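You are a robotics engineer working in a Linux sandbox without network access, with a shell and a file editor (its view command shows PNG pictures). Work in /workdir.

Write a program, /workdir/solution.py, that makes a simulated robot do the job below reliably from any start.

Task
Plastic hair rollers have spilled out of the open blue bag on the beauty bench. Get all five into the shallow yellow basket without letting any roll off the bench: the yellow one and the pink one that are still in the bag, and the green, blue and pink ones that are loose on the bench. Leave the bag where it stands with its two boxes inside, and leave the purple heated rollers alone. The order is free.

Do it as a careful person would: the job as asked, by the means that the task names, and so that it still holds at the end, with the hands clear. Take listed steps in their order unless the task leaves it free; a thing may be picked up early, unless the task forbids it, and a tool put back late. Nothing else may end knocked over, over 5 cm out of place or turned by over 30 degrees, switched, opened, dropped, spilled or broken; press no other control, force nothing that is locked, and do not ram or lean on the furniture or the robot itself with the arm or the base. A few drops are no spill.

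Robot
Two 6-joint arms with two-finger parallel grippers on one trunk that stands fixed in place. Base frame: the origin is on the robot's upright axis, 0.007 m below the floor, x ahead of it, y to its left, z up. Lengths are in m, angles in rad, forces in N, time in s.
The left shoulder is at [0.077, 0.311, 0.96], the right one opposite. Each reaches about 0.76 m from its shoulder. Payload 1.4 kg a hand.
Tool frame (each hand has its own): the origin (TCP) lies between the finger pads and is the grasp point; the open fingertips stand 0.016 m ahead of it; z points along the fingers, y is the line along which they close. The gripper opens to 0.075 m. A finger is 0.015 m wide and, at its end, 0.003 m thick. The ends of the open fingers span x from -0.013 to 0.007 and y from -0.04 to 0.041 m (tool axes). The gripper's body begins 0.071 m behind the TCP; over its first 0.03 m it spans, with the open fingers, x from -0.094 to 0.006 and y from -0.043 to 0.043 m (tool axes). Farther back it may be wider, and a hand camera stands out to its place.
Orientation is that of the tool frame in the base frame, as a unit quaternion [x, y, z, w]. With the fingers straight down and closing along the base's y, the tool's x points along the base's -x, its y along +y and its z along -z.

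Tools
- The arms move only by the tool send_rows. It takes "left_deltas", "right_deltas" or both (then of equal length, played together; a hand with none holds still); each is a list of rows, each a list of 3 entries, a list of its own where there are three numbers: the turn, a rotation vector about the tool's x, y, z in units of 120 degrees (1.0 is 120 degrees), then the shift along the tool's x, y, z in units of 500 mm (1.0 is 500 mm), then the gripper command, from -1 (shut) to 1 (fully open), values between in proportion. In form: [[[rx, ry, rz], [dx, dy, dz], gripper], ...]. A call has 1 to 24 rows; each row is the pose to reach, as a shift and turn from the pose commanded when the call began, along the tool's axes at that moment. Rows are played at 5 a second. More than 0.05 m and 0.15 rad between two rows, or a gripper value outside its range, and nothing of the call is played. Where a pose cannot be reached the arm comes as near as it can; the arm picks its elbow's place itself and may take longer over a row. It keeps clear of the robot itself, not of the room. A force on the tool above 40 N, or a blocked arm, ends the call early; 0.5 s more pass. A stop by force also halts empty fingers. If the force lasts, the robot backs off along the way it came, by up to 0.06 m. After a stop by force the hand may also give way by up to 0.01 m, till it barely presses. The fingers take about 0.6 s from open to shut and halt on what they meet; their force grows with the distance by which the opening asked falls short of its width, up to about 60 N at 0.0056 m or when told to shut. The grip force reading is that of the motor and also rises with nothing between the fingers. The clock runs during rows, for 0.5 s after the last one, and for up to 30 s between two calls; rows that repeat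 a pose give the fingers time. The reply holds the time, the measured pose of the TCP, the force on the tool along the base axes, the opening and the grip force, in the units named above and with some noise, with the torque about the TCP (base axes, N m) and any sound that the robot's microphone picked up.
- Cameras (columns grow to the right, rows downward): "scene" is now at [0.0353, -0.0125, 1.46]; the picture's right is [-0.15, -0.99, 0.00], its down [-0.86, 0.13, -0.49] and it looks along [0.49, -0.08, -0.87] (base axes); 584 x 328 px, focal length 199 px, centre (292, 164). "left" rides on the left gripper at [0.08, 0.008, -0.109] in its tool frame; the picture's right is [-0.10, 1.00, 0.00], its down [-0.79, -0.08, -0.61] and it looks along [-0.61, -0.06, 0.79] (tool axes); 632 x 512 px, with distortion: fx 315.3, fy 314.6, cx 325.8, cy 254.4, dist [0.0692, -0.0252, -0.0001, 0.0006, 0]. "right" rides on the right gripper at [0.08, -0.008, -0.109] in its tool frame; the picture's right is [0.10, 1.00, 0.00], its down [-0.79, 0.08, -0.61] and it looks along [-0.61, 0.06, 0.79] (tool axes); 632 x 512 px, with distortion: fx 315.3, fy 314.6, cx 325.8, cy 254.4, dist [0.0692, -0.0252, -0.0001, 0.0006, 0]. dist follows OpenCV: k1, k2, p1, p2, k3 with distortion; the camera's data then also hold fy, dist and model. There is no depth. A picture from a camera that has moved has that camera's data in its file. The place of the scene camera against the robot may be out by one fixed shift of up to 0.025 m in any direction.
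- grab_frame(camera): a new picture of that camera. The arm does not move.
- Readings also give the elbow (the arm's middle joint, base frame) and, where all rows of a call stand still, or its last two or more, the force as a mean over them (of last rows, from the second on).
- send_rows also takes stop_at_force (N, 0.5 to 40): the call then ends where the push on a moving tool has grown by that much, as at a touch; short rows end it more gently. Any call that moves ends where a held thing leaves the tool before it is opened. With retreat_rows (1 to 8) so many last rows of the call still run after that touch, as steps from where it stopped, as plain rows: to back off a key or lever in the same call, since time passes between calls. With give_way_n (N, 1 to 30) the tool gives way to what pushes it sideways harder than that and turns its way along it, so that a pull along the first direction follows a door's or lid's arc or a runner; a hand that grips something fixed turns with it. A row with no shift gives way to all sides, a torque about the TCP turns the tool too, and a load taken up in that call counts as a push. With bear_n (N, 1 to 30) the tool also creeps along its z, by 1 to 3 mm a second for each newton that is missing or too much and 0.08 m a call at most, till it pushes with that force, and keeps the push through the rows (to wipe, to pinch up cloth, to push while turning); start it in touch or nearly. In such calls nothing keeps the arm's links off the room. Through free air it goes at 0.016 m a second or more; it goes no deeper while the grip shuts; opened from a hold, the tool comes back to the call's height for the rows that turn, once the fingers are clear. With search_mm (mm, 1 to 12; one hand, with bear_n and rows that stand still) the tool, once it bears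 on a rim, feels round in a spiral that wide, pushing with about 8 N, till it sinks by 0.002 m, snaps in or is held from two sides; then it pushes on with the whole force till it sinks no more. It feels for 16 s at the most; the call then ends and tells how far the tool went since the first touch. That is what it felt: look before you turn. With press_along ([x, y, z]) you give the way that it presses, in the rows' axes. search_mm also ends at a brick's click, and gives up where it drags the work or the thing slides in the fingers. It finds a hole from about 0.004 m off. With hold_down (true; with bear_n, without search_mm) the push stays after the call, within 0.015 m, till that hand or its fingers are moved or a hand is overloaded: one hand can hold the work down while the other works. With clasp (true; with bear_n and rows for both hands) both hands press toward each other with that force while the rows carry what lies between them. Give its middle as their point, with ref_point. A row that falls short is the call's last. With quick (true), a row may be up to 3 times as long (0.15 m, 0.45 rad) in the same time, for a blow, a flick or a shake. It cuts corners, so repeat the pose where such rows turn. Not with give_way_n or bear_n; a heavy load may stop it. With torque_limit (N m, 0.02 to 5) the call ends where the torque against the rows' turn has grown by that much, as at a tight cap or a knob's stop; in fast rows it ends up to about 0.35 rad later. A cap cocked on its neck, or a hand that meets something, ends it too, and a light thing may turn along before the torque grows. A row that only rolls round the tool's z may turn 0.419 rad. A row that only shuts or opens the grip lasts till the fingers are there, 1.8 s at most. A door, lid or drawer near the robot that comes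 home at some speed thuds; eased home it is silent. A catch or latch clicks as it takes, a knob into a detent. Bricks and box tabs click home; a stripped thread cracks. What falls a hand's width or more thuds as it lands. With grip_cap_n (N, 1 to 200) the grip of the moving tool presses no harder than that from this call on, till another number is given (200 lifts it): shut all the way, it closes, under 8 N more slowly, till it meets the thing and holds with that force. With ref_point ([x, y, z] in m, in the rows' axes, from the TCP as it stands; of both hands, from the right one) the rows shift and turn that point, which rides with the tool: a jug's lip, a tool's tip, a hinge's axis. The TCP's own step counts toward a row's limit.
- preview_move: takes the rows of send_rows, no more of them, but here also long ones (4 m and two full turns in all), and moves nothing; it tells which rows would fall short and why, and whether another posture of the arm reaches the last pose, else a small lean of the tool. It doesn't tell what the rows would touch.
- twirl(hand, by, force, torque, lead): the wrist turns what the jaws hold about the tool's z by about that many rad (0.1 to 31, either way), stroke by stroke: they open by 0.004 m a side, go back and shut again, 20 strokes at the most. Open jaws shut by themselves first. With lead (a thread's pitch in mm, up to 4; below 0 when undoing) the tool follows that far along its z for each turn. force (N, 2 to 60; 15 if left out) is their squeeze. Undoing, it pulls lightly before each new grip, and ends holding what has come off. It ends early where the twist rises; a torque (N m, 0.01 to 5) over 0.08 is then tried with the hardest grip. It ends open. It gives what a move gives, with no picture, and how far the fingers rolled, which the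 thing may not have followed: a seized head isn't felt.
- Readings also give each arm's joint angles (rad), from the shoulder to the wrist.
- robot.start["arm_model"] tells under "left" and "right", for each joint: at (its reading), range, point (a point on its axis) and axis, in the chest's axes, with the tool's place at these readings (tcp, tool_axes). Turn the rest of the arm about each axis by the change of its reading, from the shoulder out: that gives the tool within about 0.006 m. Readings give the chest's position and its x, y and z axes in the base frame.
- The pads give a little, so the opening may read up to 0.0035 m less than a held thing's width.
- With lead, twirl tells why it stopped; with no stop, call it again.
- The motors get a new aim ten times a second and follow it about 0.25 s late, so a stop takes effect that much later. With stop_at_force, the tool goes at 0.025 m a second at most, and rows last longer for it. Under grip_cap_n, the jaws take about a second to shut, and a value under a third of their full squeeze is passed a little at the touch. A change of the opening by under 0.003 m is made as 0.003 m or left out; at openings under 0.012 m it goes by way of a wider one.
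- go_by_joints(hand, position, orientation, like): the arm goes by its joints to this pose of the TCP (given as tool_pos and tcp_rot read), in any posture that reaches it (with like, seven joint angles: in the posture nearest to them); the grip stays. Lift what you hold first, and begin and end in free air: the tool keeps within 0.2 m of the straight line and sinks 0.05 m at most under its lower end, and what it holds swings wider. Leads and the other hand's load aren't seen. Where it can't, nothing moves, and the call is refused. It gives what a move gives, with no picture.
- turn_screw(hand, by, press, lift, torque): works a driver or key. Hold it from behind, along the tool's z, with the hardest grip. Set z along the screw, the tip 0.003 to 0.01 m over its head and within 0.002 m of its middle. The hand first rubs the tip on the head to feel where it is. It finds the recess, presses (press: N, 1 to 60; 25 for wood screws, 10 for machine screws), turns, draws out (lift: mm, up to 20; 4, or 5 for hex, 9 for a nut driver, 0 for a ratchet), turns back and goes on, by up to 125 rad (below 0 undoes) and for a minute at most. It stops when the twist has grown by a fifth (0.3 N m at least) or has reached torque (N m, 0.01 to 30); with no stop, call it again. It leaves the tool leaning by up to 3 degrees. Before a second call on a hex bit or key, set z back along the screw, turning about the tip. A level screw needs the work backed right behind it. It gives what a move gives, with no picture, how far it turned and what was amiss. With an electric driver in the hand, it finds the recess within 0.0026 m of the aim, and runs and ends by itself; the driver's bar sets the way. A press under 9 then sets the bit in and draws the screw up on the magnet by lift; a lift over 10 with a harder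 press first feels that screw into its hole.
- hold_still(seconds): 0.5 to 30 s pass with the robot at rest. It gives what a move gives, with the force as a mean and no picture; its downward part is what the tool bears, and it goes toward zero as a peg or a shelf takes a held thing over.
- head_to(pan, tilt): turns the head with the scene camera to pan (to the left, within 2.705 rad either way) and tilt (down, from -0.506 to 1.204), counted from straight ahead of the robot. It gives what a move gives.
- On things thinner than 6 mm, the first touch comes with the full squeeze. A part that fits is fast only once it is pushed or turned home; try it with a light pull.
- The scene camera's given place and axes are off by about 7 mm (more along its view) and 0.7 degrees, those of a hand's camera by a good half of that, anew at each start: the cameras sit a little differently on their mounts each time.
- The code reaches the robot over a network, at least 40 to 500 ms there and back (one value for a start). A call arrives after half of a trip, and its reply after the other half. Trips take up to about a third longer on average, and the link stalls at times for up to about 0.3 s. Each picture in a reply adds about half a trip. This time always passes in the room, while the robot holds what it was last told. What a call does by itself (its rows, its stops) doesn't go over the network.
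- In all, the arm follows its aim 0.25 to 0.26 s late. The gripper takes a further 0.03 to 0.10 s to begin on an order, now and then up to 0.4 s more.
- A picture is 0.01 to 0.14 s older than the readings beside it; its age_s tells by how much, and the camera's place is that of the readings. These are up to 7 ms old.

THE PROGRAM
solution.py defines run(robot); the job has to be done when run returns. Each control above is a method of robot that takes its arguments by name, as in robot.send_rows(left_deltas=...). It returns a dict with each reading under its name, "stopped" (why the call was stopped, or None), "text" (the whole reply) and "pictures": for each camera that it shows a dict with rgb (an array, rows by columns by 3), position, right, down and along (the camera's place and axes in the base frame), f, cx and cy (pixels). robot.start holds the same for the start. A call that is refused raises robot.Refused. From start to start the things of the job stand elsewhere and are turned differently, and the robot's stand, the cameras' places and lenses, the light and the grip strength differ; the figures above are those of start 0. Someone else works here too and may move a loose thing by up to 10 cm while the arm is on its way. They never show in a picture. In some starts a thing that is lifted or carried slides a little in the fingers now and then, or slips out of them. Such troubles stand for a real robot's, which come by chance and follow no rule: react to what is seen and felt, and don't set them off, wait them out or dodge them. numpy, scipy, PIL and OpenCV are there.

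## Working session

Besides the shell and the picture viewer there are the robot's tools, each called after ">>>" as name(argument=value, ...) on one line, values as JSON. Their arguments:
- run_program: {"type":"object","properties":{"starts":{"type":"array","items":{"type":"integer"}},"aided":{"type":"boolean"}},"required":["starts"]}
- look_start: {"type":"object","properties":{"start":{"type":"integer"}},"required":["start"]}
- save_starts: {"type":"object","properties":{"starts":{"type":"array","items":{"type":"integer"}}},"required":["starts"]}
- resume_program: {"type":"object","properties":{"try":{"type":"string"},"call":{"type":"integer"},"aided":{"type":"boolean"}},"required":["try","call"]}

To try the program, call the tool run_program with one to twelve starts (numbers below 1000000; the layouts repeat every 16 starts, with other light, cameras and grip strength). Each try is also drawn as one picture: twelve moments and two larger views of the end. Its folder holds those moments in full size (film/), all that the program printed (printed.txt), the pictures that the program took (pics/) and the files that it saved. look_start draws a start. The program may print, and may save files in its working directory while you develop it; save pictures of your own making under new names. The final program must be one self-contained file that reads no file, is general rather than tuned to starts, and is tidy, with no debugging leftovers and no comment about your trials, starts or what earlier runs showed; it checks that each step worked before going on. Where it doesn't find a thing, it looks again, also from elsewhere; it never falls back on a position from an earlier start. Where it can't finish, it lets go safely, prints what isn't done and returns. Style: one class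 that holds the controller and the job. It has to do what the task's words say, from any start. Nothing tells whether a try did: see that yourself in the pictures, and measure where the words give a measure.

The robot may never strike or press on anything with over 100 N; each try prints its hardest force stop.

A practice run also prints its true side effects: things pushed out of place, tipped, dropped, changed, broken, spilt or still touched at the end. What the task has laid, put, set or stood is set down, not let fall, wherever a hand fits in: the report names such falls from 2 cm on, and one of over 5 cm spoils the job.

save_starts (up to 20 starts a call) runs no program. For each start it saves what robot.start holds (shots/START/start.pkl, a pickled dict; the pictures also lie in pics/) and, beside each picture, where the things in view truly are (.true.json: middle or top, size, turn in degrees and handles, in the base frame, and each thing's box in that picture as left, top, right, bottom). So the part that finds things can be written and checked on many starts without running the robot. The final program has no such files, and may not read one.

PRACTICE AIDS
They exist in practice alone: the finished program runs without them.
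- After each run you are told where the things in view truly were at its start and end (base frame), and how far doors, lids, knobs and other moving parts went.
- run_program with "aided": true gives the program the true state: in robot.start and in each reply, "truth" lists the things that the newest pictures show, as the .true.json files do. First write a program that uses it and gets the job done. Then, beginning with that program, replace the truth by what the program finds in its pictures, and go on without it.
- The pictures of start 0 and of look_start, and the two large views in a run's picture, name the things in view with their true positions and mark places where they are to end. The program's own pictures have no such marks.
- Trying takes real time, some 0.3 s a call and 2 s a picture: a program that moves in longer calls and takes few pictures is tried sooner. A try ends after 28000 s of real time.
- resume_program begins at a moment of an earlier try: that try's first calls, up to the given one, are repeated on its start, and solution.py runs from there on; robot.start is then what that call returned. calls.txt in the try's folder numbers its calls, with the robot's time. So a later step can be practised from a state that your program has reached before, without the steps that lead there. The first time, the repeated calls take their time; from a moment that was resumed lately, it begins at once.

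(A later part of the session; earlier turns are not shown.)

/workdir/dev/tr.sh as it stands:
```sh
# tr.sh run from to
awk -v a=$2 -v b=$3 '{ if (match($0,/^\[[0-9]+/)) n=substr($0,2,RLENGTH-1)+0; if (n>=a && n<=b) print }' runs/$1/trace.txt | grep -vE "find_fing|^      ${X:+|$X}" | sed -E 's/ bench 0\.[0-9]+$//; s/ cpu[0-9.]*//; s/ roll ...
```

View /tmp/a.png

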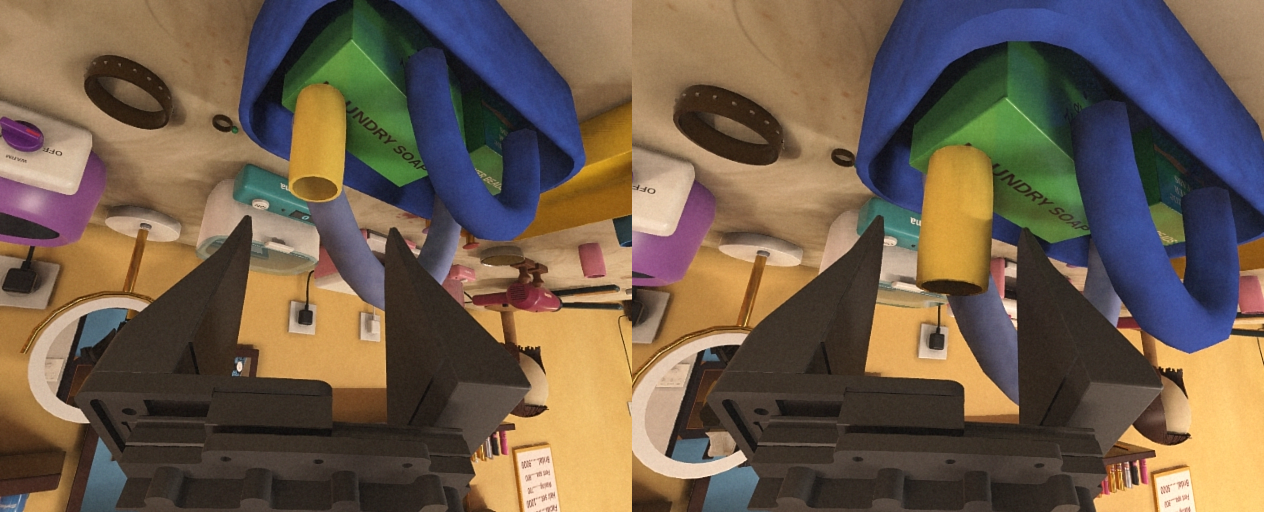

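>>> run_program(starts=[90015,691,606,706,726,614,635,694,644,728], aided=false)

```text
start 90015: the program ran to its end; ended at 185 s after 94 calls; force stops 0; side effects: none; picture: runs/023_start90015/film.png
truly, at the start (base frame, m): hair roller middle [0.395, 0.201, 0.819], turned -72.0 degrees; peg basket top [0.458, 0.08, 0.792], turned 173.0 degrees; hair roller middle [0.501, 0.228, 0.819], turned -61.0 degrees; hair roller middle [0.485, -0.099, 0.887], turned 88.0 degrees; hair roller middle [0.474, -0.291, 0.903], turned 81.0 degrees; laundry soap box middle [0.472, -0.242, 0.836], turned 81.0 degrees; baby bag middle [0.483, -0.194, 0.89], turned 88.0 degrees; prayer beads box middle [0.476, -0.117, 0.827], turned 88.0 degrees; peg basket middle [0.458, 0.08, 0.814], turned 173.0 degrees; beauty bench third drawer middle [0.532, -0.469, 0.679], slid to 0.0 (shut 0.0, open 0.311); tarnished bangle middle [0.64, -0.401, 0.799], turned 88.0 degrees; ultrasonic cleaner start key middle [0.706, -0.245, 0.832], slid to -0.0 (shut 0.0, open 0.003); gel nail on its stand middle [0.651, 0.129, 0.806], turned 88.0 degrees; gel nail on its stand middle [0.649, 0.074, 0.806], turned 88.0 degrees
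truly, at the end (base frame, m): hair roller middle [0.387, 0.101, 0.823], turned -143.0 degrees; peg basket top [0.458, 0.08, 0.792], turned 173.0 degrees; hair roller middle [0.533, 0.095, 0.823], turned 48.0 degrees; hair roller middle [0.427, 0.071, 0.823], turned -58.0 degrees; hair roller middle [0.468, 0.051, 0.823], turned 163.0 degrees; hair roller middle [0.49, 0.102, 0.823], turned 117.0 degrees; used foundation brush middle [0.466, 0.526, 0.801], turned 88.0 degrees; used foundation brush middle [0.511, 0.524, 0.801], turned 88.0 degrees; laundry soap box middle [0.473, -0.242, 0.836], turned 79.0 degrees
truly, parts that move: beauty bench third drawer slides from 0 (shut) to 311 (open) mm: 0 at the start, 0 to 0 on the way, 0 at the end; ultrasonic cleaner start key slides from 0 (shut) to 3 (open) mm: -0 at the start, -0 to -0 on the way, -0 at the end; beauty bench second drawer slides from 0 (shut) to 311 (open) mm: 0 at the start, 0 to 0 on the way, 0 at the end; ultrasonic cleaner lid turns from 0 (shut) to 105 (open) degrees: -0 at the start, -0 to -0 on the way, -0 at the end; nail lamp 60 second key slides from 0 (shut) to 3 (open) mm: -0 at the start, -0 to -0 on the way, -0 at the end; wax warmer dial turns from 0 (shut) to 160 (open) degrees: 0 at the start, 0 to 0 on the way, 0 at the end; nail lamp 30 second key slides from 0 (shut) to 3 (open) mm: -0 at the start, -0 to -0 on the way, -0 at the end; brush washer key slides from 0 (shut) to 3 (open) mm: -0 at the start, -0 to -0 on the way, -0 at the end
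All five rollers are in the basket.

start 691: the program ran to its end; ended at 171 s after 96 calls; force stops 0; side effects: none; picture: runs/023_start691/film.png
truly, at the start (base frame, m): hair roller middle [0.381, 0.223, 0.819], turned 129.0 degrees; peg basket top [0.432, 0.05, 0.792], turned -93.0 degrees; hair roller middle [0.472, 0.236, 0.819], turned 94.0 degrees; hair roller middle [0.541, 0.36, 0.819], turned -119.0 degrees; hair roller middle [0.496, -0.128, 0.887], turned 92.0 degrees; hair roller middle [0.497, -0.32, 0.903], turned 84.0 degrees; peg basket middle [0.432, 0.05, 0.814], turned -93.0 degrees; prayer beads box middle [0.487, -0.146, 0.827], turned 92.0 degrees; baby bag middle [0.499, -0.223, 0.89], turned 92.0 degrees; laundry soap box middle [0.492, -0.271, 0.836], turned 84.0 degrees; gel nail on its stand middle [0.646, 0.111, 0.806], turned 92.0 degrees; gel nail on its stand middle [0.647, 0.056, 0.806], turned 92.0 degrees; used foundation brush middle [0.434, 0.495, 0.801], turned 92.0 degrees; dish of henna paste middle [0.662, 0.252, 0.8], turned 92.0 degrees
truly, at the end (base frame, m): hair roller middle [0.441, -0.011, 0.823], turned 71.0 degrees; peg basket top [0.432, 0.05, 0.792], turned -93.0 degrees; hair roller middle [0.394, 0.095, 0.823], turned 109.0 degrees; hair roller middle [0.391, 0.009, 0.823], turned -139.0 degrees; hair roller middle [0.45, 0.107, 0.823], turned -169.0 degrees; hair roller middle [0.447, 0.053, 0.823], turned 108.0 degrees; used foundation brush middle [0.434, 0.495, 0.801], turned 92.0 degrees; used foundation brush middle [0.479, 0.496, 0.801], turned 92.0 degrees
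truly, parts that move: ultrasonic cleaner start key slides from 0 (shut) to 3 (open) mm: -0 at the start, -0 to -0 on the way, -0 at the end; beauty bench second drawer slides from 0 (shut) to 311 (open) mm: 0 at the start, 0 to 0 on the way, 0 at the end; nail lamp 60 second key slides from 0 (shut) to 3 (open) mm: -0 at the start, -0 to -0 on the way, -0 at the end; nail lamp 30 second key slides from 0 (shut) to 3 (open) mm: -0 at the start, -0 to -0 on the way, -0 at the end; beauty bench third drawer slides from 0 (shut) to 311 (open) mm: 0 at the start, 0 to 0 on the way, 0 at the end; wax warmer dial turns from 0 (shut) to 160 (open) degrees: 0 at the start, 0 to 0 on the way, 0 at the end; ultrasonic cleaner lid turns from 0 (shut) to 105 (open) degrees: -0 at the start, -0 to -0 on the way, -0 at the end; brush washer key slides from 0 (shut) to 3 (open) mm: -0 at the start, -0 to -0 on the way, -0 at the end
All five rollers are in the basket.

start 606: the program ran to its end; ended at 167 s after 93 calls; force stops 0; side effects: none; picture: runs/023_start606/film.png
truly, at the start (base frame, m): hair roller middle [0.414, 0.196, 0.805], turned 76.0 degrees; peg basket top [0.475, 0.048, 0.778], turned -26.0 degrees; hair roller middle [0.579, 0.263, 0.805], turned -124.0 degrees; hair roller middle [0.41, 0.303, 0.805], turned 56.0 degrees; hair roller middle [0.488, -0.164, 0.873], turned 89.0 degrees; hair roller middle [0.48, -0.356, 0.889], turned 82.0 degrees; prayer beads box middle [0.479, -0.182, 0.813], turned 89.0 degrees; used foundation brush middle [0.456, 0.461, 0.787], turned 89.0 degrees; baby bag middle [0.487, -0.259, 0.876], turned 89.0 degrees; peg basket middle [0.475, 0.048, 0.8], turned -26.0 degrees; used foundation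 brush middle [0.501, 0.46, 0.787], turned 89.0 degrees; laundry soap box middle [0.478, -0.307, 0.822], turned 82.0 degrees; practice pad middle [0.465, 0.782, 0.778], turned -91.0 degrees; gel nail on its stand middle [0.647, -0.043, 0.791], turned 89.0 degrees
truly, at the end (base frame, m): hair roller middle [0.522, 0.01, 0.809], turned 93.0 degrees; peg basket top [0.475, 0.048, 0.778], turned -26.0 degrees; hair roller middle [0.416, 0.092, 0.809], turned -151.0 degrees; hair roller middle [0.495, 0.05, 0.809], turned 40.0 degrees; hair roller middle [0.451, 0.065, 0.809], turned 161.0 degrees; hair roller middle [0.431, 0.027, 0.809], turned 109.0 degrees; used foundation brush middle [0.456, 0.461, 0.787], turned 89.0 degrees; used foundation brush middle [0.501, 0.46, 0.787], turned 89.0 degrees; laundry soap box middle [0.479, -0.306, 0.822], turned 78.0 degrees; baby bag middle [0.488, -0.258, 0.876], turned 89.0 degrees
truly, parts that move: beauty bench second drawer slides from 0 (shut) to 311 (open) mm: 0 at the start, 0 to 0 on the way, 0 at the end; ultrasonic cleaner start key slides from 0 (shut) to 3 (open) mm: -0 at the start, -0 to -0 on the way, -0 at the end; nail lamp 60 second key slides from 0 (shut) to 3 (open) mm: -0 at the start, -0 to -0 on the way, -0 at the end; ultrasonic cleaner lid turns from 0 (shut) to 105 (open) degrees: -0 at the start, -0 to -0 on the way, -0 at the end; nail lamp 30 second key slides from 0 (shut) to 3 (open) mm: -0 at the start, -0 to -0 on the way, -0 at the end; wax warmer dial turns from 0 (shut) to 160 (open) degrees: 0 at the start, 0 to 0 on the way, 0 at the end; beauty bench third drawer slides from 0 (shut) to 311 (open) mm: 0 at the start, 0 to 0 on the way, 0 at the end; beauty bench first drawer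 slides from 0 (shut) to 311 (open) mm: 0 at the start, 0 to 0 on the way, 0 at the end
All five rollers are in the basket.

start 706: the program ran to its end; ended at 181 s after 95 calls; force stops 0; side effects: none; picture: runs/023_start706/film.png
truly, at the start (base frame, m): hair roller middle [0.442, 0.347, 0.806], turned 46.0 degrees; peg basket top [0.517, 0.073, 0.779], turned 2.0 degrees; hair roller middle [0.535, 0.205, 0.806], turned -90.0 degrees; hair roller middle [0.607, 0.416, 0.806], turned 114.0 degrees; hair roller middle [0.517, -0.07, 0.874], turned 91.0 degrees; hair roller middle [0.515, -0.262, 0.89], turned 83.0 degrees; prayer beads box middle [0.508, -0.088, 0.814], turned 91.0 degrees; baby bag middle [0.519, -0.165, 0.877], turned 90.0 degrees; laundry soap box middle [0.51, -0.213, 0.823], turned 83.0 degrees; peg basket middle [0.517, 0.073, 0.801], turned 2.0 degrees; used foundation brush middle [0.467, 0.554, 0.788], turned 90.0 degrees; used foundation brush middle [0.512, 0.554, 0.788], turned 90.0 degrees; gel nail on its stand middle [0.672, 0.166, 0.793], turned 90.0 degrees
truly, at the end (base frame, m): hair roller middle [0.476, 0.06, 0.81], turned -7.0 degrees; peg basket top [0.517, 0.073, 0.779], turned 2.0 degrees; hair roller middle [0.531, 0.1, 0.81], turned -158.0 degrees; hair roller middle [0.578, 0.061, 0.81], turned 92.0 degrees; hair roller middle [0.516, 0.033, 0.81], turned 175.0 degrees; hair roller middle [0.445, 0.096, 0.81], turned 58.0 degrees; used foundation brush middle [0.467, 0.554, 0.788], turned 90.0 degrees; used foundation brush middle [0.512, 0.554, 0.788], turned 90.0 degrees
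truly, parts that move: ultrasonic cleaner start key slides from 0 (shut) to 3 (open) mm: -0 at the start, -0 to -0 on the way, -0 at the end; beauty bench second drawer slides from 0 (shut) to 311 (open) mm: 0 at the start, 0 to 0 on the way, 0 at the end; ultrasonic cleaner lid turns from 0 (shut) to 105 (open) degrees: -0 at the start, -0 to -0 on the way, -0 at the end; nail lamp 60 second key slides from 0 (shut) to 3 (open) mm: -0 at the start, -0 to -0 on the way, -0 at the end; nail lamp 30 second key slides from 0 (shut) to 3 (open) mm: -0 at the start, -0 to -0 on the way, -0 at the end; beauty bench third drawer slides from 0 (shut) to 311 (open) mm: 0 at the start, 0 to 0 on the way, 0 at the end; wax warmer dial turns from 0 (shut) to 160 (open) degrees: 0 at the start, 0 to 0 on the way, 0 at the end; beauty bench first drawer slides from 0 (shut) to 311 (open) mm: 0 at the start, 0 to 0 on the way, 0 at the end
All five rollers are in the basket.

start 726: the program ran to its end; ended at 177 s after 94 calls; force stops 0; side effects: none; picture: runs/023_start726/film.png
truly, at the start (base frame, m): hair roller middle [0.531, 0.147, 0.804], turned 9.0 degrees; peg basket top [0.546, 0.014, 0.777], turned 3.0 degrees; hair roller middle [0.546, 0.26, 0.804], turned 31.0 degrees; hair roller middle [0.45, 0.289, 0.804], turned -128.0 degrees; hair roller middle [0.544, -0.135, 0.872], turned 94.0 degrees; hair roller middle [0.555, -0.327, 0.888], turned 87.0 degrees; prayer beads box middle [0.537, -0.154, 0.812], turned 95.0 degrees; baby bag middle [0.552, -0.23, 0.875], turned 94.0 degrees; peg basket middle [0.546, 0.014, 0.799], turned 3.0 degrees; laundry soap box middle [0.547, -0.278, 0.821], turned 87.0 degrees; used foundation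 brush middle [0.453, 0.484, 0.786], turned 94.0 degrees; used foundation brush middle [0.497, 0.487, 0.786], turned 94.0 degrees
truly, at the end (base frame, m): hair roller middle [0.518, -0.013, 0.808], turned 3.0 degrees; peg basket top [0.546, 0.014, 0.777], turned 3.0 degrees; hair roller middle [0.517, 0.037, 0.808], turned 46.0 degrees; hair roller middle [0.561, 0.052, 0.808], turned 163.0 degrees; hair roller middle [0.591, 0.003, 0.808], turned 152.0 degrees; hair roller middle [0.475, 0.021, 0.808], turned 62.0 degrees; used foundation brush middle [0.453, 0.484, 0.786], turned 94.0 degrees; used foundation brush middle [0.497, 0.487, 0.786], turned 94.0 degrees
truly, parts that move: beauty bench second drawer slides from 0 (shut) to 311 (open) mm: 0 at the start, 0 to 0 on the way, 0 at the end; ultrasonic cleaner start key slides from 0 (shut) to 3 (open) mm: -0 at the start, -0 to -0 on the way, -0 at the end; nail lamp 60 second key slides from 0 (shut) to 3 (open) mm: -0 at the start, -0 to -0 on the way, -0 at the end; nail lamp tray slides from 0 (shut) to 110 (open) mm: 0 at the start, 0 to 0 on the way, 0 at the end; nail lamp 30 second key slides from 0 (shut) to 3 (open) mm: -0 at the start, -0 to -0 on the way, -0 at the end; beauty bench third drawer slides from 0 (shut) to 311 (open) mm: 0 at the start, 0 to 0 on the way, 0 at the end; wax warmer dial turns from 0 (shut) to 160 (open) degrees: 0 at the start, 0 to 0 on the way, 0 at the end; ultrasonic cleaner lid turns from 0 (shut) to 105 (open) degrees: -0 at the start, -0 to -0 on the way, -0 at the end
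All five rollers are in the basket.

start 614: the program ran to its end; ended at 181 s after 103 calls; force stops 0; side effects: none; picture: runs/023_start614/film.png
truly, at the start (base frame, m): hair roller middle [0.584, 0.101, 0.817], turned 9.0 degrees; peg basket top [0.599, -0.032, 0.79], turned 3.0 degrees; hair roller middle [0.6, 0.214, 0.817], turned 31.0 degrees; hair roller middle [0.504, 0.243, 0.817], turned -128.0 degrees; hair roller middle [0.598, -0.181, 0.885], turned 94.0 degrees; hair roller middle [0.609, -0.373, 0.901], turned 87.0 degrees; used foundation brush middle [0.506, 0.437, 0.799], turned 94.0 degrees; prayer beads box middle [0.591, -0.2, 0.825], turned 95.0 degrees; used foundation brush middle [0.551, 0.441, 0.799], turned 94.0 degrees; baby bag middle [0.606, -0.276, 0.888], turned 94.0 degrees; peg basket middle [0.599, -0.032, 0.812], turned 3.0 degrees; laundry soap box middle [0.601, -0.324, 0.834], turned 87.0 degrees; practice pad middle [0.484, 0.758, 0.79], turned -86.0 degrees
truly, at the end (base frame, m): hair roller middle [0.674, -0.041, 0.821], turned 2.0 degrees; peg basket top [0.6, -0.031, 0.79], turned 3.0 degrees; hair roller middle [0.601, 0.004, 0.821], turned -17.0 degrees; hair roller middle [0.542, -0.022, 0.821], turned -147.0 degrees; hair roller middle [0.613, -0.035, 0.821], turned 143.0 degrees; hair roller middle [0.575, -0.055, 0.821], turned 91.0 degrees; used foundation brush middle [0.506, 0.437, 0.799], turned 94.0 degrees; used foundation brush middle [0.551, 0.441, 0.799], turned 94.0 degrees
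truly, parts that move: beauty bench second drawer slides from 0 (shut) to 311 (open) mm: 0 at the start, 0 to 0 on the way, 0 at the end; ultrasonic cleaner start key slides from 0 (shut) to 3 (open) mm: -0 at the start, -0 to -0 on the way, -0 at the end; nail lamp 60 second key slides from 0 (shut) to 3 (open) mm: -0 at the start, -0 to -0 on the way, -0 at the end; ultrasonic cleaner lid turns from 0 (shut) to 105 (open) degrees: -0 at the start, -0 to -0 on the way, -0 at the end; nail lamp tray slides from 0 (shut) to 110 (open) mm: 0 at the start, 0 to 0 on the way, 0 at the end; nail lamp 30 second key slides from 0 (shut) to 3 (open) mm: -0 at the start, -0 to -0 on the way, -0 at the end; beauty bench third drawer slides from 0 (shut) to 311 (open) mm: 0 at the start, 0 to 0 on the way, 0 at the end; wax warmer dial turns from 0 (shut) to 160 (open) degrees: 0 at the start, 0 to 0 on the way, 0 at the end
All five rollers are in the basket.

start 635: the program ran to its end; ended at 286 s after 152 calls; force stops 0; side effects: none; picture: runs/023_start635/film.png
truly, at the start (base frame, m): hair roller middle [0.362, 0.276, 0.805], turned -99.0 degrees; peg basket top [0.446, 0.058, 0.778], turned -9.0 degrees; hair roller middle [0.45, 0.296, 0.805], turned -99.0 degrees; hair roller middle [0.43, 0.364, 0.805], turned -39.0 degrees; hair roller middle [0.485, -0.091, 0.873], turned 93.0 degrees; hair roller middle [0.491, -0.283, 0.888], turned 86.0 degrees; prayer beads box middle [0.478, -0.109, 0.813], turned 93.0 degrees; baby bag middle [0.491, -0.186, 0.876], turned 93.0 degrees; peg basket middle [0.446, 0.058, 0.8], turned -9.0 degrees; laundry soap box middle [0.485, -0.234, 0.821], turned 86.0 degrees; used foundation brush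 middle [0.41, 0.53, 0.786], turned 93.0 degrees; used foundation brush middle [0.455, 0.532, 0.786], turned 93.0 degrees; gel nail on its stand middle [0.63, 0.152, 0.791], turned 93.0 degrees; dish of henna paste middle [0.643, 0.292, 0.785], turned 93.0 degrees; paisley henna block middle [0.639, 0.377, 0.801], turned 93.0 degrees; gel nail on its stand middle [0.633, 0.097, 0.791], turned 93.0 degrees
truly, at the end (base frame, m): hair roller middle [0.487, 0.077, 0.809], turned -159.0 degrees; peg basket top [0.446, 0.059, 0.778], turned -9.0 degrees; hair roller middle [0.53, 0.093, 0.809], turned 177.0 degrees; hair roller middle [0.428, 0.049, 0.809], turned -114.0 degrees; hair roller middle [0.425, 0.099, 0.809], turned -156.0 degrees; hair roller middle [0.514, 0.023, 0.809], turned 40.0 degrees; used foundation brush middle [0.41, 0.53, 0.786], turned 93.0 degrees; used foundation brush middle [0.455, 0.532, 0.786], turned 93.0 degrees
truly, parts that move: beauty bench second drawer slides from 0 (shut) to 311 (open) mm: 0 at the start, 0 to 0 on the way, 0 at the end; ultrasonic cleaner start key slides from 0 (shut) to 3 (open) mm: -0 at the start, -0 to -0 on the way, -0 at the end; nail lamp 60 second key slides from 0 (shut) to 3 (open) mm: -0 at the start, -0 to -0 on the way, -0 at the end; beauty bench third drawer slides from 0 (shut) to 311 (open) mm: 0 at the start, 0 to 0 on the way, 0 at the end; wax warmer dial turns from 0 (shut) to 160 (open) degrees: 0 at the start, 0 to 0 on the way, 0 at the end; ultrasonic cleaner lid turns from 0 (shut) to 105 (open) degrees: -0 at the start, -0 to -0 on the way, -0 at the end; nail lamp tray slides from 0 (shut) to 110 (open) mm: 0 at the start, 0 to 0 on the way, 0 at the end; nail lamp 30 second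 key slides from 0 (shut) to 3 (open) mm: -0 at the start, -0 to -0 on the way, -0 at the end
All five rollers are in the basket.

start 694: the program ran to its end; ended at 184 s after 99 calls; force stops 0; side effects: none; picture: runs/023_start694/film.png
truly, at the start (base frame, m): hair roller middle [0.584, 0.1, 0.817], turned 9.0 degrees; peg basket top [0.599, -0.032, 0.79], turned 3.0 degrees; hair roller middle [0.6, 0.214, 0.817], turned 31.0 degrees; hair roller middle [0.504, 0.243, 0.817], turned -128.0 degrees; hair roller middle [0.598, -0.181, 0.885], turned 94.0 degrees; hair roller middle [0.609, -0.373, 0.901], turned 87.0 degrees; used foundation brush middle [0.506, 0.437, 0.798], turned 94.0 degrees; used foundation brush middle [0.551, 0.441, 0.798], turned 94.0 degrees; prayer beads box middle [0.591, -0.2, 0.825], turned 95.0 degrees; peg basket middle [0.599, -0.032, 0.812], turned 3.0 degrees; baby bag middle [0.606, -0.276, 0.888], turned 94.0 degrees; practice pad middle [0.484, 0.758, 0.79], turned -86.0 degrees
truly, at the end (base frame, m): hair roller middle [0.532, -0.073, 0.821], turned -42.0 degrees; hair roller middle [0.658, -0.044, 0.821], turned -4.0 degrees; hair roller middle [0.542, -0.022, 0.821], turned -138.0 degrees; hair roller middle [0.618, -0.018, 0.821], turned 126.0 degrees; hair roller middle [0.587, -0.043, 0.821], turned 85.0 degrees; used foundation brush middle [0.506, 0.437, 0.798], turned 94.0 degrees; used foundation brush middle [0.551, 0.441, 0.798], turned 94.0 degrees
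truly, parts that move: beauty bench second drawer slides from 0 (shut) to 311 (open) mm: 0 at the start, 0 to 0 on the way, 0 at the end; ultrasonic cleaner start key slides from 0 (shut) to 3 (open) mm: -0 at the start, -0 to -0 on the way, -0 at the end; nail lamp 60 second key slides from 0 (shut) to 3 (open) mm: -0 at the start, -0 to -0 on the way, -0 at the end; nail lamp tray slides from 0 (shut) to 110 (open) mm: 0 at the start, 0 to 0 on the way, 0 at the end; nail lamp 30 second key slides from 0 (shut) to 3 (open) mm: -0 at the start, -0 to -0 on the way, -0 at the end; beauty bench third drawer slides from 0 (shut) to 311 (open) mm: 0 at the start, 0 to 0 on the way, 0 at the end; wax warmer dial turns from 0 (shut) to 160 (open) degrees: 0 at the start, 0 to 0 on the way, 0 at the end; ultrasonic cleaner lid turns from 0 (shut) to 105 (open) degrees: -0 at the start, -0 to -0 on the way, -0 at the end
All five rollers are in the basket.

start 644: the program ran to its end; ended at 189 s after 93 calls; force stops 0; side effects: none; picture: runs/023_start644/film.png
truly, at the start (base frame, m): hair roller middle [0.416, 0.202, 0.804], turned -17.0 degrees; peg basket top [0.483, 0.09, 0.777], turned -173.0 degrees; hair roller middle [0.564, 0.288, 0.804], turned 94.0 degrees; hair roller middle [0.477, 0.29, 0.804], turned -23.0 degrees; hair roller middle [0.502, -0.074, 0.872], turned 97.0 degrees; hair roller middle [0.521, -0.266, 0.888], turned 90.0 degrees; prayer beads box middle [0.495, -0.093, 0.812], turned 97.0 degrees; peg basket middle [0.483, 0.09, 0.799], turned -173.0 degrees; baby bag middle [0.514, -0.168, 0.875], turned 97.0 degrees; laundry soap box middle [0.511, -0.217, 0.821], turned 90.0 degrees; gel nail on its stand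 middle [0.629, 0.177, 0.791], turned 97.0 degrees; dish of henna paste middle [0.633, 0.319, 0.785], turned 97.0 degrees; gel nail on its stand middle [0.636, 0.123, 0.791], turned 97.0 degrees; used foundation brush middle [0.383, 0.54, 0.786], turned 97.0 degrees; paisley henna block middle [0.623, 0.403, 0.8], turned 97.0 degrees; used foundation brush middle [0.428, 0.545, 0.786], turned 97.0 degrees
truly, at the end (base frame, m): hair roller middle [0.486, 0.065, 0.808], turned 9.0 degrees; peg basket top [0.483, 0.09, 0.777], turned -173.0 degrees; hair roller middle [0.522, 0.121, 0.808], turned 70.0 degrees; hair roller middle [0.556, 0.087, 0.808], turned -15.0 degrees; hair roller middle [0.412, 0.068, 0.808], turned 132.0 degrees; hair roller middle [0.452, 0.098, 0.808], turned 101.0 degrees; used foundation brush middle [0.383, 0.54, 0.786], turned 97.0 degrees; used foundation brush middle [0.428, 0.545, 0.786], turned 97.0 degrees
truly, parts that move: beauty bench second drawer slides from 0 (shut) to 311 (open) mm: 0 at the start, 0 to 0 on the way, 0 at the end; ultrasonic cleaner start key slides from 0 (shut) to 3 (open) mm: -0 at the start, -0 to -0 on the way, -0 at the end; nail lamp 60 second key slides from 0 (shut) to 3 (open) mm: -0 at the start, -0 to -0 on the way, -0 at the end; beauty bench third drawer slides from 0 (shut) to 311 (open) mm: 0 at the start, 0 to 0 on the way, 0 at the end; wax warmer dial turns from 0 (shut) to 160 (open) degrees: 0 at the start, 0 to 0 on the way, 0 at the end; ultrasonic cleaner lid turns from 0 (shut) to 105 (open) degrees: -0 at the start, -0 to -0 on the way, -0 at the end; nail lamp 30 second key slides from 0 (shut) to 3 (open) mm: -0 at the start, -0 to -0 on the way, -0 at the end; brush washer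 key slides from 0 (shut) to 3 (open) mm: -0 at the start, -0 to -0 on the way, -0 at the end
All five rollers are in the basket.

start 728: the program ran to its end; ended at 164 s after 91 calls; force stops 0; side effects: none; picture: runs/023_start728/film.png
truly, at the start (base frame, m): hair roller middle [0.407, 0.303, 0.809], turned -13.0 degrees; peg basket top [0.481, 0.085, 0.782], turned -89.0 degrees; hair roller middle [0.446, 0.236, 0.809], turned 86.0 degrees; hair roller middle [0.523, 0.246, 0.809], turned 160.0 degrees; hair roller middle [0.464, -0.091, 0.877], turned 91.0 degrees; hair roller middle [0.463, -0.284, 0.893], turned 84.0 degrees; laundry soap box middle [0.459, -0.234, 0.826], turned 84.0 degrees; baby bag middle [0.466, -0.186, 0.88], turned 91.0 degrees; prayer beads box middle [0.455, -0.109, 0.817], turned 91.0 degrees; used foundation brush middle [0.408, 0.532, 0.791], turned 91.0 degrees; used foundation brush middle [0.453, 0.533, 0.791], turned 91.0 degrees; beauty bench third drawer middle [0.532, -0.457, 0.669], slid to 0.0 (shut 0.0, open 0.311); tarnished bangle middle [0.635, -0.383, 0.789], turned 91.0 degrees; peg basket middle [0.481, 0.085, 0.804], turned -89.0 degrees
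truly, at the end (base frame, m): hair roller middle [0.445, 0.059, 0.813], turned -30.0 degrees; peg basket top [0.481, 0.085, 0.782], turned -89.0 degrees; hair roller middle [0.491, 0.127, 0.813], turned 129.0 degrees; hair roller middle [0.444, 0.128, 0.813], turned 158.0 degrees; hair roller middle [0.522, 0.092, 0.813], turned 132.0 degrees; hair roller middle [0.488, 0.028, 0.813], turned 38.0 degrees; used foundation brush middle [0.408, 0.532, 0.791], turned 91.0 degrees; used foundation brush middle [0.453, 0.533, 0.791], turned 91.0 degrees
truly, parts that move: beauty bench third drawer slides from 0 (shut) to 311 (open) mm: 0 at the start, 0 to 0 on the way, 0 at the end; nail lamp 60 second key slides from 0 (shut) to 3 (open) mm: -0 at the start, -0 to -0 on the way, -0 at the end; beauty bench second drawer slides from 0 (shut) to 311 (open) mm: 0 at the start, 0 to 0 on the way, 0 at the end; ultrasonic cleaner start key slides from 0 (shut) to 3 (open) mm: -0 at the start, -0 to -0 on the way, -0 at the end; nail lamp 30 second key slides from 0 (shut) to 3 (open) mm: -0 at the start, -0 to -0 on the way, -0 at the end; nail lamp tray slides from 0 (shut) to 110 (open) mm: 0 at the start, 0 to 0 on the way, 0 at the end; wax warmer dial turns from 0 (shut) to 160 (open) degrees: 0 at the start, 0 to 0 on the way, 0 at the end; ultrasonic cleaner lid turns from 0 (shut) to 105 (open) degrees: -0 at the start, -0 to -0 on the way, -0 at the end
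All five rollers are in the basket.
```

```bash
cd /workdir && grep -v "follow True\|^      \|check_hold" runs/023_start635/trace.txt | sed 's/ cpu[0-9.]*//; s/ bench 0.*//' | cut -c1-150 | awk -F'[][ ]' '$2>=75' | head -70; echo; awk -F'[][ ]' '$2>=5 && $2<=34' runs/023_start606/trace.txt | grep "follow\|choose_g\|jaws" | sed 's/ cpu[0-9.]*//' | cut -c1-150
```

```text
[75 t155.0] choose_spot [-43.2, -12.3, 4.0] head -60 tilt 34 room 16.2
[77 t156.8] look left True basket [435.3, 55.1, -0.4] az1.00 | basket:0.91 bag:0.68 pink:0.85
[80 t161.6] choose_spot [-43.2, -12.3, 4.0] head -60 tilt 34 room 16.5
[82 t163.4] look left True basket [435.3, 55.1, -0.4] az1.00 | basket:0.88 bag:0.65 pink:0.90
[85 t168.2] choose_spot [-43.2, -12.3, 4.0] head -60 tilt 34 room 16.3
[87 t170.1] look left True basket [435.3, 55.1, -0.4] az1.00 | basket:0.85 bag:0.67 pink:0.90
[95 t184.7] set_jaws 0.060 -> 0.0602 0.1N
[96 t186.7] put_back True
[97 t186.7] look left True green roller from the  [350.3, 274.2, 30.1] az1.00 | green:1.00 basket:0.92 bag:0.76 pink:0.94 yellow:0.61 blue:1.00
[97 t186.7] fetch green roller from the bench False
[97 t186.7] choose_grasp == green roller from the bench left head -5 tilt 34 open 0.064 off [2.1, -0.2, 14.0] room 27.3
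[99 t189.2] look left True green roller from the  [350.1, 274.2, 30.2] az1.00 | green:1.00 basket:0.89 bag:0.72 pink:0.95 yellow:0.77 blue:1.00
[102 t193.0] look left True green roller from the  [350.0, 274.3, 30.2] az1.00 | green:0.93 basket:0.80 bag:0.69 pink:0.73 yellow:0.76 blue:1.00
[103 t196.8] set_jaws 0.000 -> 0.0313 13.6N
[104 t198.3] choose_spot [-43.2, -12.3, 4.0] head -60 tilt 34 room 16.3
[106 t203.0] look left True basket [436.1, 54.6, -0.3] az1.00 | basket:0.88 bag:0.66 pink:0.83 yellow:0.67
[109 t207.7] choose_spot [-43.2, -12.3, 4.0] head -60 tilt 34 room 16.5
[111 t209.6] look left True basket [436.0, 54.6, -0.3] az1.00 | basket:0.91 bag:0.68 pink:0.87 yellow:0.65
[116 t217.8] choose_spot [-43.2, -12.3, 4.0] head -60 tilt 34 room 16.3
[118 t219.7] look left True basket [436.0, 54.6, -0.3] az1.00 | basket:0.91 bag:0.65 pink:0.95 yellow:0.77
[122 t225.9] set_jaws 0.060 -> 0.0602 0.0N
[124 t228.1] look left True green roller from the  [479.2, 67.2, 32.7] az1.00 | green:0.99 basket:0.89 bag:0.79 pink:0.89 yellow:0.87
[124 t228.1] fetch green roller from the bench True
[124 t228.1] choose_grasp == blue roller from the bench left head 9 tilt 34 open 0.064 off [2.0, 0.3, 14.0] room 13.7
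[126 t232.7] look left True blue roller from the b [424.9, 358.5, 30.4] az1.00 | blue:1.00 basket:0.62
[129 t236.7] look left True blue roller from the b [424.9, 358.4, 30.4] az1.00 | blue:0.96
[130 t240.6] set_jaws 0.000 -> 0.0307 11.6N
[131 t242.2] choose_spot [14.4, 12.3, 4.0] head -66 tilt 34 room 14.0
[133 t247.2] look left True basket [436.7, 52.1, -0.3] az1.00 | basket:0.73 bag:0.81 pink:0.96 yellow:0.85 green:0.98
[137 t253.6] set_jaws 0.060 -> 0.0598 0.0N
[139 t255.7] look left True blue roller from the b [419.0, 41.5, 34.3] az1.00 | blue:0.97 basket:0.78 pink:0.95 yellow:0.84 green:1.00
[139 t255.7] fetch blue roller from the bench True
[139 t255.7] choose_grasp == pink roller from the bench left head -2 tilt 34 open 0.064 off [2.0, -0.1, 14.0] room 28.0
[141 t260.1] look left False pink roller from the b [444.5, 289.5, 29.9] az1.00 | basket:0.79 green:0.94
[141 t260.1] fetch pink roller from the bench False
[143 t264.8] look_over_bench True basket:0.83 bag:0.89 pink:1.00 green:0.97 blue:1.00
[145 t269.1] look left False pink roller from the b None | basket:0.97 pink:0.98 yellow:0.92 green:1.00 blue:0.98
[147 t272.1] look left False pink roller from the b None | basket:0.83 pink:0.97 yellow:0.78 green:0.95 blue:0.99
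[149 t275.8] look left False pink roller from the b None | basket:0.91 bag:0.69 pink:0.93 yellow:0.75 green:0.98 blue:0.98
[151 t280.0] seek_roller True pink roller from the b [520.5, 84.5, 34.0] az1.00
[151 t280.0] look left True pink roller from the b [520.5, 84.5, 34.0] az1.00 | basket:0.91 bag:0.82 pink:1.00 yellow:0.87 green:1.00 blue:1.00 pink:1
[151 t280.0] search pink roller from the bench True
All five rollers are in the basket.

[5 t16.8] follow True [[171, -520, 248], [334, -83, 267], [334, -83, 267]] miss [0.8, 1.5, -1.8] F [-2.3, -1.6, -2.4] w 0.0751
[6 t16.8] choose_grasp == pink roller from the bag right head -29 tilt 42 open 0.064 off [1.7, -1.0, 14.0] room 14.1
[7 t21.0] follow True [[323, -89, 274], [445, -137, 178], [445, -137, 178]] miss [-1.9, 0.6, -0.1] F [-1.8, -2.6, 0.2] w 0.0629
[9 t23.0] follow True [[459, -140, 142]] miss [-1.9, -1.8, -1.5] F [-0.2, 0.3, 1.5] w 0.0629
[10 t24.6] follow True [[479, -155, 113]] miss [-0.1, -1.3, 0.8] F [0.0, -0.2, 0.9] w 0.0629
[12 t26.1] follow True [[480, -156, 112]] miss [1.0, 0.6, -0.8] F [-3.5, -2.1, -1.2] w 0.0629
[13 t29.5] set_jaws 0.000 -> 0.0284 15.9N
[14 t30.9] follow True [[479, -158, 136]] miss [-0.7, 0.6, -1.6] F [-0.2, -0.2, -2.3] w 0.0284
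[15 t35.3] follow True [[479, -157, 134], [444, 81, 122], [444, 81, 122]] miss [2.3, 2.0, 3.8] F [-5.8, -5.3, -0.8] w 0.0284
[17 t37.0] follow True [[449, 74, 89]] miss [-0.5, -0.2, 0.3] F [0.1, -0.4, 1.3] w 0.0284
[18 t38.4] follow True [[444, 77, 56]] miss [2.1, 1.0, 0.8] F [0.9, -0.6, 2.3] w 0.0284
[19 t39.9] follow True [[444, 77, 48]] miss [-2.1, -1.0, -0.9] F [0.6, -0.8, 1.4] w 0.0284
[20 t41.1] set_jaws 0.060 -> 0.0603 0.1N
[21 t43.1] follow True [[442, 76, 122]] miss [1.0, -0.5, -2.2] F [-0.1, -0.7, -3.3] w 0.0603
[22 t43.1] choose_grasp == yellow roller from the bag right head 29 tilt 34 open 0.064 off [1.8, 1.0, 14.0] room 15.9
[24 t50.5] follow True [[443, 76, 219], [450, -363, 219], [450, -363, 192]] miss [-0.6, -0.5, -0.1] F [-0.1, 0.4, 1.4] w 0.0644
[26 t52.5] follow True [[465, -356, 164]] miss [-0.9, 1.6, 1.1] F [0.0, -1.0, 1.6] w 0.0644
[27 t54.1] follow True [[475, -346, 128]] miss [-0.2, 0.6, 0.2] F [-0.9, 0.7, 2.3] w 0.0644
[29 t57.9] set_jaws 0.000 -> 0.0296 16.1N
[30 t59.3] follow True [[475, -345, 151]] miss [0.1, -0.1, -1.3] F [-2.1, -0.3, -2.5] w 0.0296
[32 t67.2] follow True [[475, -345, 262], [421, 38, 262], [421, 38, 122]] miss [-2.1, -0.9, 0.3] F [2.2, 1.7, 1.9] w 0.0296
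[34 t69.0] follow True [[421, 37, 87]] miss [1.1, -0.2, 1.8] F [-0.6, -0.1, 0.6] w 0.0296
```

```bash
cd /workdir && head -9 runs/023_start635/trace.txt | cut -c1-120; grep -v "^      " runs/023_start635/trace.txt | sed 's/ t[0-9.]* cpu[0-9.]*//; s/ bench 0.*//' | cut -c1-160 | awk -F'[][ ]' '($2>=5 && $2<=42 && !/follow/) || ($2>42 && $2<=74) || ($2>=118 && $2<=123)' | head -90
```

```text
[0 t0.0 cpu0.0] find_fingertips left [5.0, 2.7, -5.2]
[0 t0.0 cpu0.0] find_fingertips right [5.7, 3.2, 1.0]
[1 t4.7 cpu0.0] follow True [[170, -520, 250]] miss [-0.2, -1.0, -2.5] F [-0.5, 4.3, -1.5] w 0.075
[2 t8.2 cpu0.0] follow True [[170, 520, 250]] miss [-1.4, -0.1, -1.6] F [-0.1, -2.5, -2.4] w 0.075
[4 t9.6 cpu2.4] look_over_bench True basket:0.96 bag:0.81 pink:0.99 yellow:0.88 green:0.93 blue:0.96 pink:0.91 bench 0.7
      basket [438.0, 49.6, -0.0] az1.00
      bag [482.3, -193.8, 0.0] az1.00
      pink roller from the b [472.2, -98.2, 105.4] az1.00
      yellow roller from the [487.8, -295.3, 105.8] az1.00
[6] look right True basket [437.1, 54.1, 0.0] az1.00 | basket:0.81 bag:0.82 pink:1.00 green:1.00 blue:1.00 pink:1.00
[6] fetch pink roller from the bag False
[6] choose_grasp == pink roller from the bag right head -34 tilt 38 open 0.064 off [1.7, -1.1, 14.0] room 15.6
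[8] look right True pink roller from the b [474.1, -94.1, 97.6] az1.00 | pink:0.99 basket:0.96 bag:0.65
[11] look right True pink roller from the b [474.2, -94.1, 97.5] az1.00 | pink:0.98 basket:0.80 bag:0.60
[13] set_jaws 0.000 -> 0.0308 13.0N
[14] choose_spot [28.8, -37.0, 4.0] head 78 tilt 38 room 12.5
[17] check_hold None [8.1, 0.5, 7.0] axis [-0.   -0.01  1.  ]
[17] look right True basket [436.7, 54.9, -0.1] az1.00 | basket:1.00 green:1.00
[21] set_jaws 0.060 -> 0.0598 0.0N
[23] look right True pink roller from the b [414.1, 96.3, 33.7] az1.00 | pink:0.65 basket:0.97 green:1.00 blue:0.94 pink:0.98
[23] fetch pink roller from the bag True
[23] choose_grasp == yellow roller from the bag right head 37 tilt 38 open 0.064 off [1.6, 1.2, 14.0] room 15.5
[25] seek_roller True pink roller from the b [434.8, 245.7, 39.6] az1.00
[25] look right True yellow roller from the [477.1, -286.9, 114.4] az1.00 | yellow:0.98 bag:0.79 blue:0.96 pink:1.00 pink:0.90
[28] look right True yellow roller from the [477.7, -286.8, 113.2] az1.00 | yellow:0.86 bag:0.71 pink:0.92
[30] set_jaws 0.000 -> 0.0313 13.8N
[31] choose_spot [-72.0, 24.7, 4.0] head -9 tilt 38 room 10.7
[34] check_hold None [7.8, 0.3, 8.5] axis [-0.01  0.    1.  ]
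[34] look right True basket [435.2, 54.9, -0.1] az1.00 | basket:0.96
[38] set_jaws 0.048 -> 0.0482 0.1N
[40] look right True yellow roller from the [502.7, 18.6, 34.7] az1.00 | yellow:0.58 basket:0.93
[40] fetch yellow roller from the bag True
[40] choose_grasp == pink roller from the bag left head -78 tilt 26 open 0.064 off [0.4, -2.0, 14.0] room 14.4
[43] follow True [[169, 520, 257], [300, 173, 267], [300, 173, 267]] miss [-1.9, -0.8, -3.5] F [-2.0, 2.0, -1.9] w 0.075
[44] look left True basket [435.4, 54.9, -0.3] az1.00 | basket:0.99 bag:0.88 pink:1.00 yellow:0.78 pink:1.00
[44] fetch pink roller from the bag False
[44] choose_grasp == pink roller from the bag left head 23 tilt 34 open 0.064 off [1.9, 0.8, 14.0] room 15.3
[45] follow True [[291, 171, 264], [415, 281, 108], [415, 281, 108]] miss [0.6, -1.0, 0.6] F [-1.8, 0.1, 1.4] w 0.0646
[46] look left True pink roller from the b [441.7, 291.9, 29.5] az1.00 | pink:1.00 basket:0.80 green:0.96 blue:1.00 pink:1.00
[47] follow True [[427, 287, 75]] miss [2.1, -1.1, 2.0] F [-1.6, -0.1, 1.3] w 0.0646
[48] follow True [[444, 293, 44]] miss [-1.8, 0.7, -1.3] F [-3.8, -1.5, 1.2] w 0.0646
[49] look left True pink roller from the b [441.7, 291.9, 29.6] az1.00 | pink:0.83 green:0.75 blue:0.83 pink:0.81
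[50] follow True [[444, 293, 44]] miss [1.0, -0.1, 0.2] F [0.8, -0.1, -2.2] w 0.0646
[51] set_jaws 0.000 -> 0.03 14.1N
[52] follow True [[445, 291, 70]] miss [-1.5, 0.6, -1.5] F [-0.7, -0.3, -2.4] w 0.03
[52] choose_spot [-43.2, -24.7, 4.0] head -58 tilt 34 room 16.1
[54] follow True [[444, 292, 209], [484, 70, 209], [484, 70, 124]] miss [0.0, 2.2, 0.1] F [-5.7, 0.9, -0.4] w 0.03
[55] check_hold None [11.4, -0.1, 10.2] axis [-0.  0.  1.]
[55] look left True basket [435.8, 55.1, -0.3] az1.00 | basket:0.91 bag:0.60 yellow:0.84
[56] follow True [[487, 72, 90]] miss [0.8, 0.1, 0.7] F [-0.1, 1.1, 1.0] w 0.03
[57] follow True [[484, 69, 57]] miss [1.2, -0.8, 0.2] F [0.5, 0.0, 2.1] w 0.03
[58] follow True [[484, 69, 49]] miss [0.4, 0.2, 0.6] F [0.2, 0.9, 1.8] w 0.03
[59] set_jaws 0.060 -> 0.06 0.0N
[60] follow True [[485, 70, 124]] miss [0.3, 0.7, -1.6] F [1.1, -0.2, -2.2] w 0.06
[61] look left True pink roller from the b [483.4, 72.9, 34.0] az1.00 | pink:0.94 basket:0.92 bag:0.79 yellow:0.77
[61] fetch pink roller from the bag True
[61] choose_grasp == green roller from the bench left head -5 tilt 34 open 0.064 off [2.1, -0.2, 14.0] room 28.0
[62] follow True [[484, 71, 122], [325, 275, 110], [325, 275, 110]] miss [2.2, -1.8, 3.5] F [3.2, -0.8, 0.3] w 0.064
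[63] look left True green roller from the  [353.3, 273.0, 30.8] az1.00 | green:1.00 basket:0.97 bag:0.70 blue:1.00
[64] follow True [[341, 272, 81]] miss [-3.2, 0.4, -3.1] F [0.1, 0.1, 1.8] w 0.064
[65] follow True [[355, 273, 45]] miss [-1.0, 0.4, -0.4] F [-0.7, 0.5, 1.0] w 0.064
[66] look left True green roller from the  [353.3, 273.0, 30.7] az1.00 | green:0.92 basket:0.88 bag:0.62 pink:0.76 blue:1.00
[67] set_jaws 0.000 -> 0.0312 13.1N
[68] follow True [[354, 274, 69]] miss [2.5, -0.1, 1.1] F [0.1, -0.1, -3.0] w 0.0312
[68] choose_spot [72.0, -12.3, 4.0] head -21 tilt 34 room 14.0
[69] follow True [[357, 274, 110], [367, 78, 122], [367, 78, 122]] miss [-0.8, -1.0, -1.4] F [-2.6, 3.1, -0.5] w 0.0312
[70] check_hold None [8.8, -0.4, 10.6] axis [-0.   -0.01  1.  ]
[70] seek_roller True pink roller from the b [414.5, 95.5, 34.2] az1.00
[70] look left True basket [435.3, 55.1, -0.4] az1.00 | basket:0.90 bag:0.62 pink:0.83
[70] choose_spot [-43.2, -12.3, 4.0] head -60 tilt 34 room 16.3
[71] follow True [[367, 79, 139], [481, 59, 139], [481, 59, 122]] miss [1.0, 0.7, 2.0] F [0.6, -0.1, 2.0] w 0.0312
[72] check_hold None [8.8, -0.5, 10.7] axis [-0.01  0.    1.  ]
[72] look left True basket [435.3, 55.1, -0.4] az1.00 | basket:0.85 bag:0.67 pink:0.92
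[73] follow True [[481, 60, 90]] miss [6.5, -5.9, 15.9] F [0.0, -0.1, 5.0] w 0.0312
[74] follow True [[494, 48, 122]] miss [-5.2, 3.9, -14.5] F [-4.9, 2.2, -1.3] w 0.0312
[118] check_hold None [10.2, -0.5, 9.2] axis [ 0.   -0.02  1.  ]
[118] look left True basket [436.0, 54.6, -0.3] az1.00 | basket:0.91 bag:0.65 pink:0.95 yellow:0.77
[119] follow True [[482, 57, 89]] miss [-0.1, 0.5, 0.5] F [-2.5, 0.1, 0.8] w 0.0313
[120] follow True [[483, 57, 55]] miss [0.2, -0.7, -0.4] F [0.8, -1.1, 1.1] w 0.0313
[121] follow True [[483, 57, 47]] miss [1.0, -0.6, 2.7] F [-0.7, -0.7, 1.3] w 0.0313
[122] set_jaws 0.060 -> 0.0602 0.0N
[123] follow True [[484, 57, 125]] miss [0.0, -0.6, 0.1] F [0.0, 0.0, -1.8] w 0.0602
```

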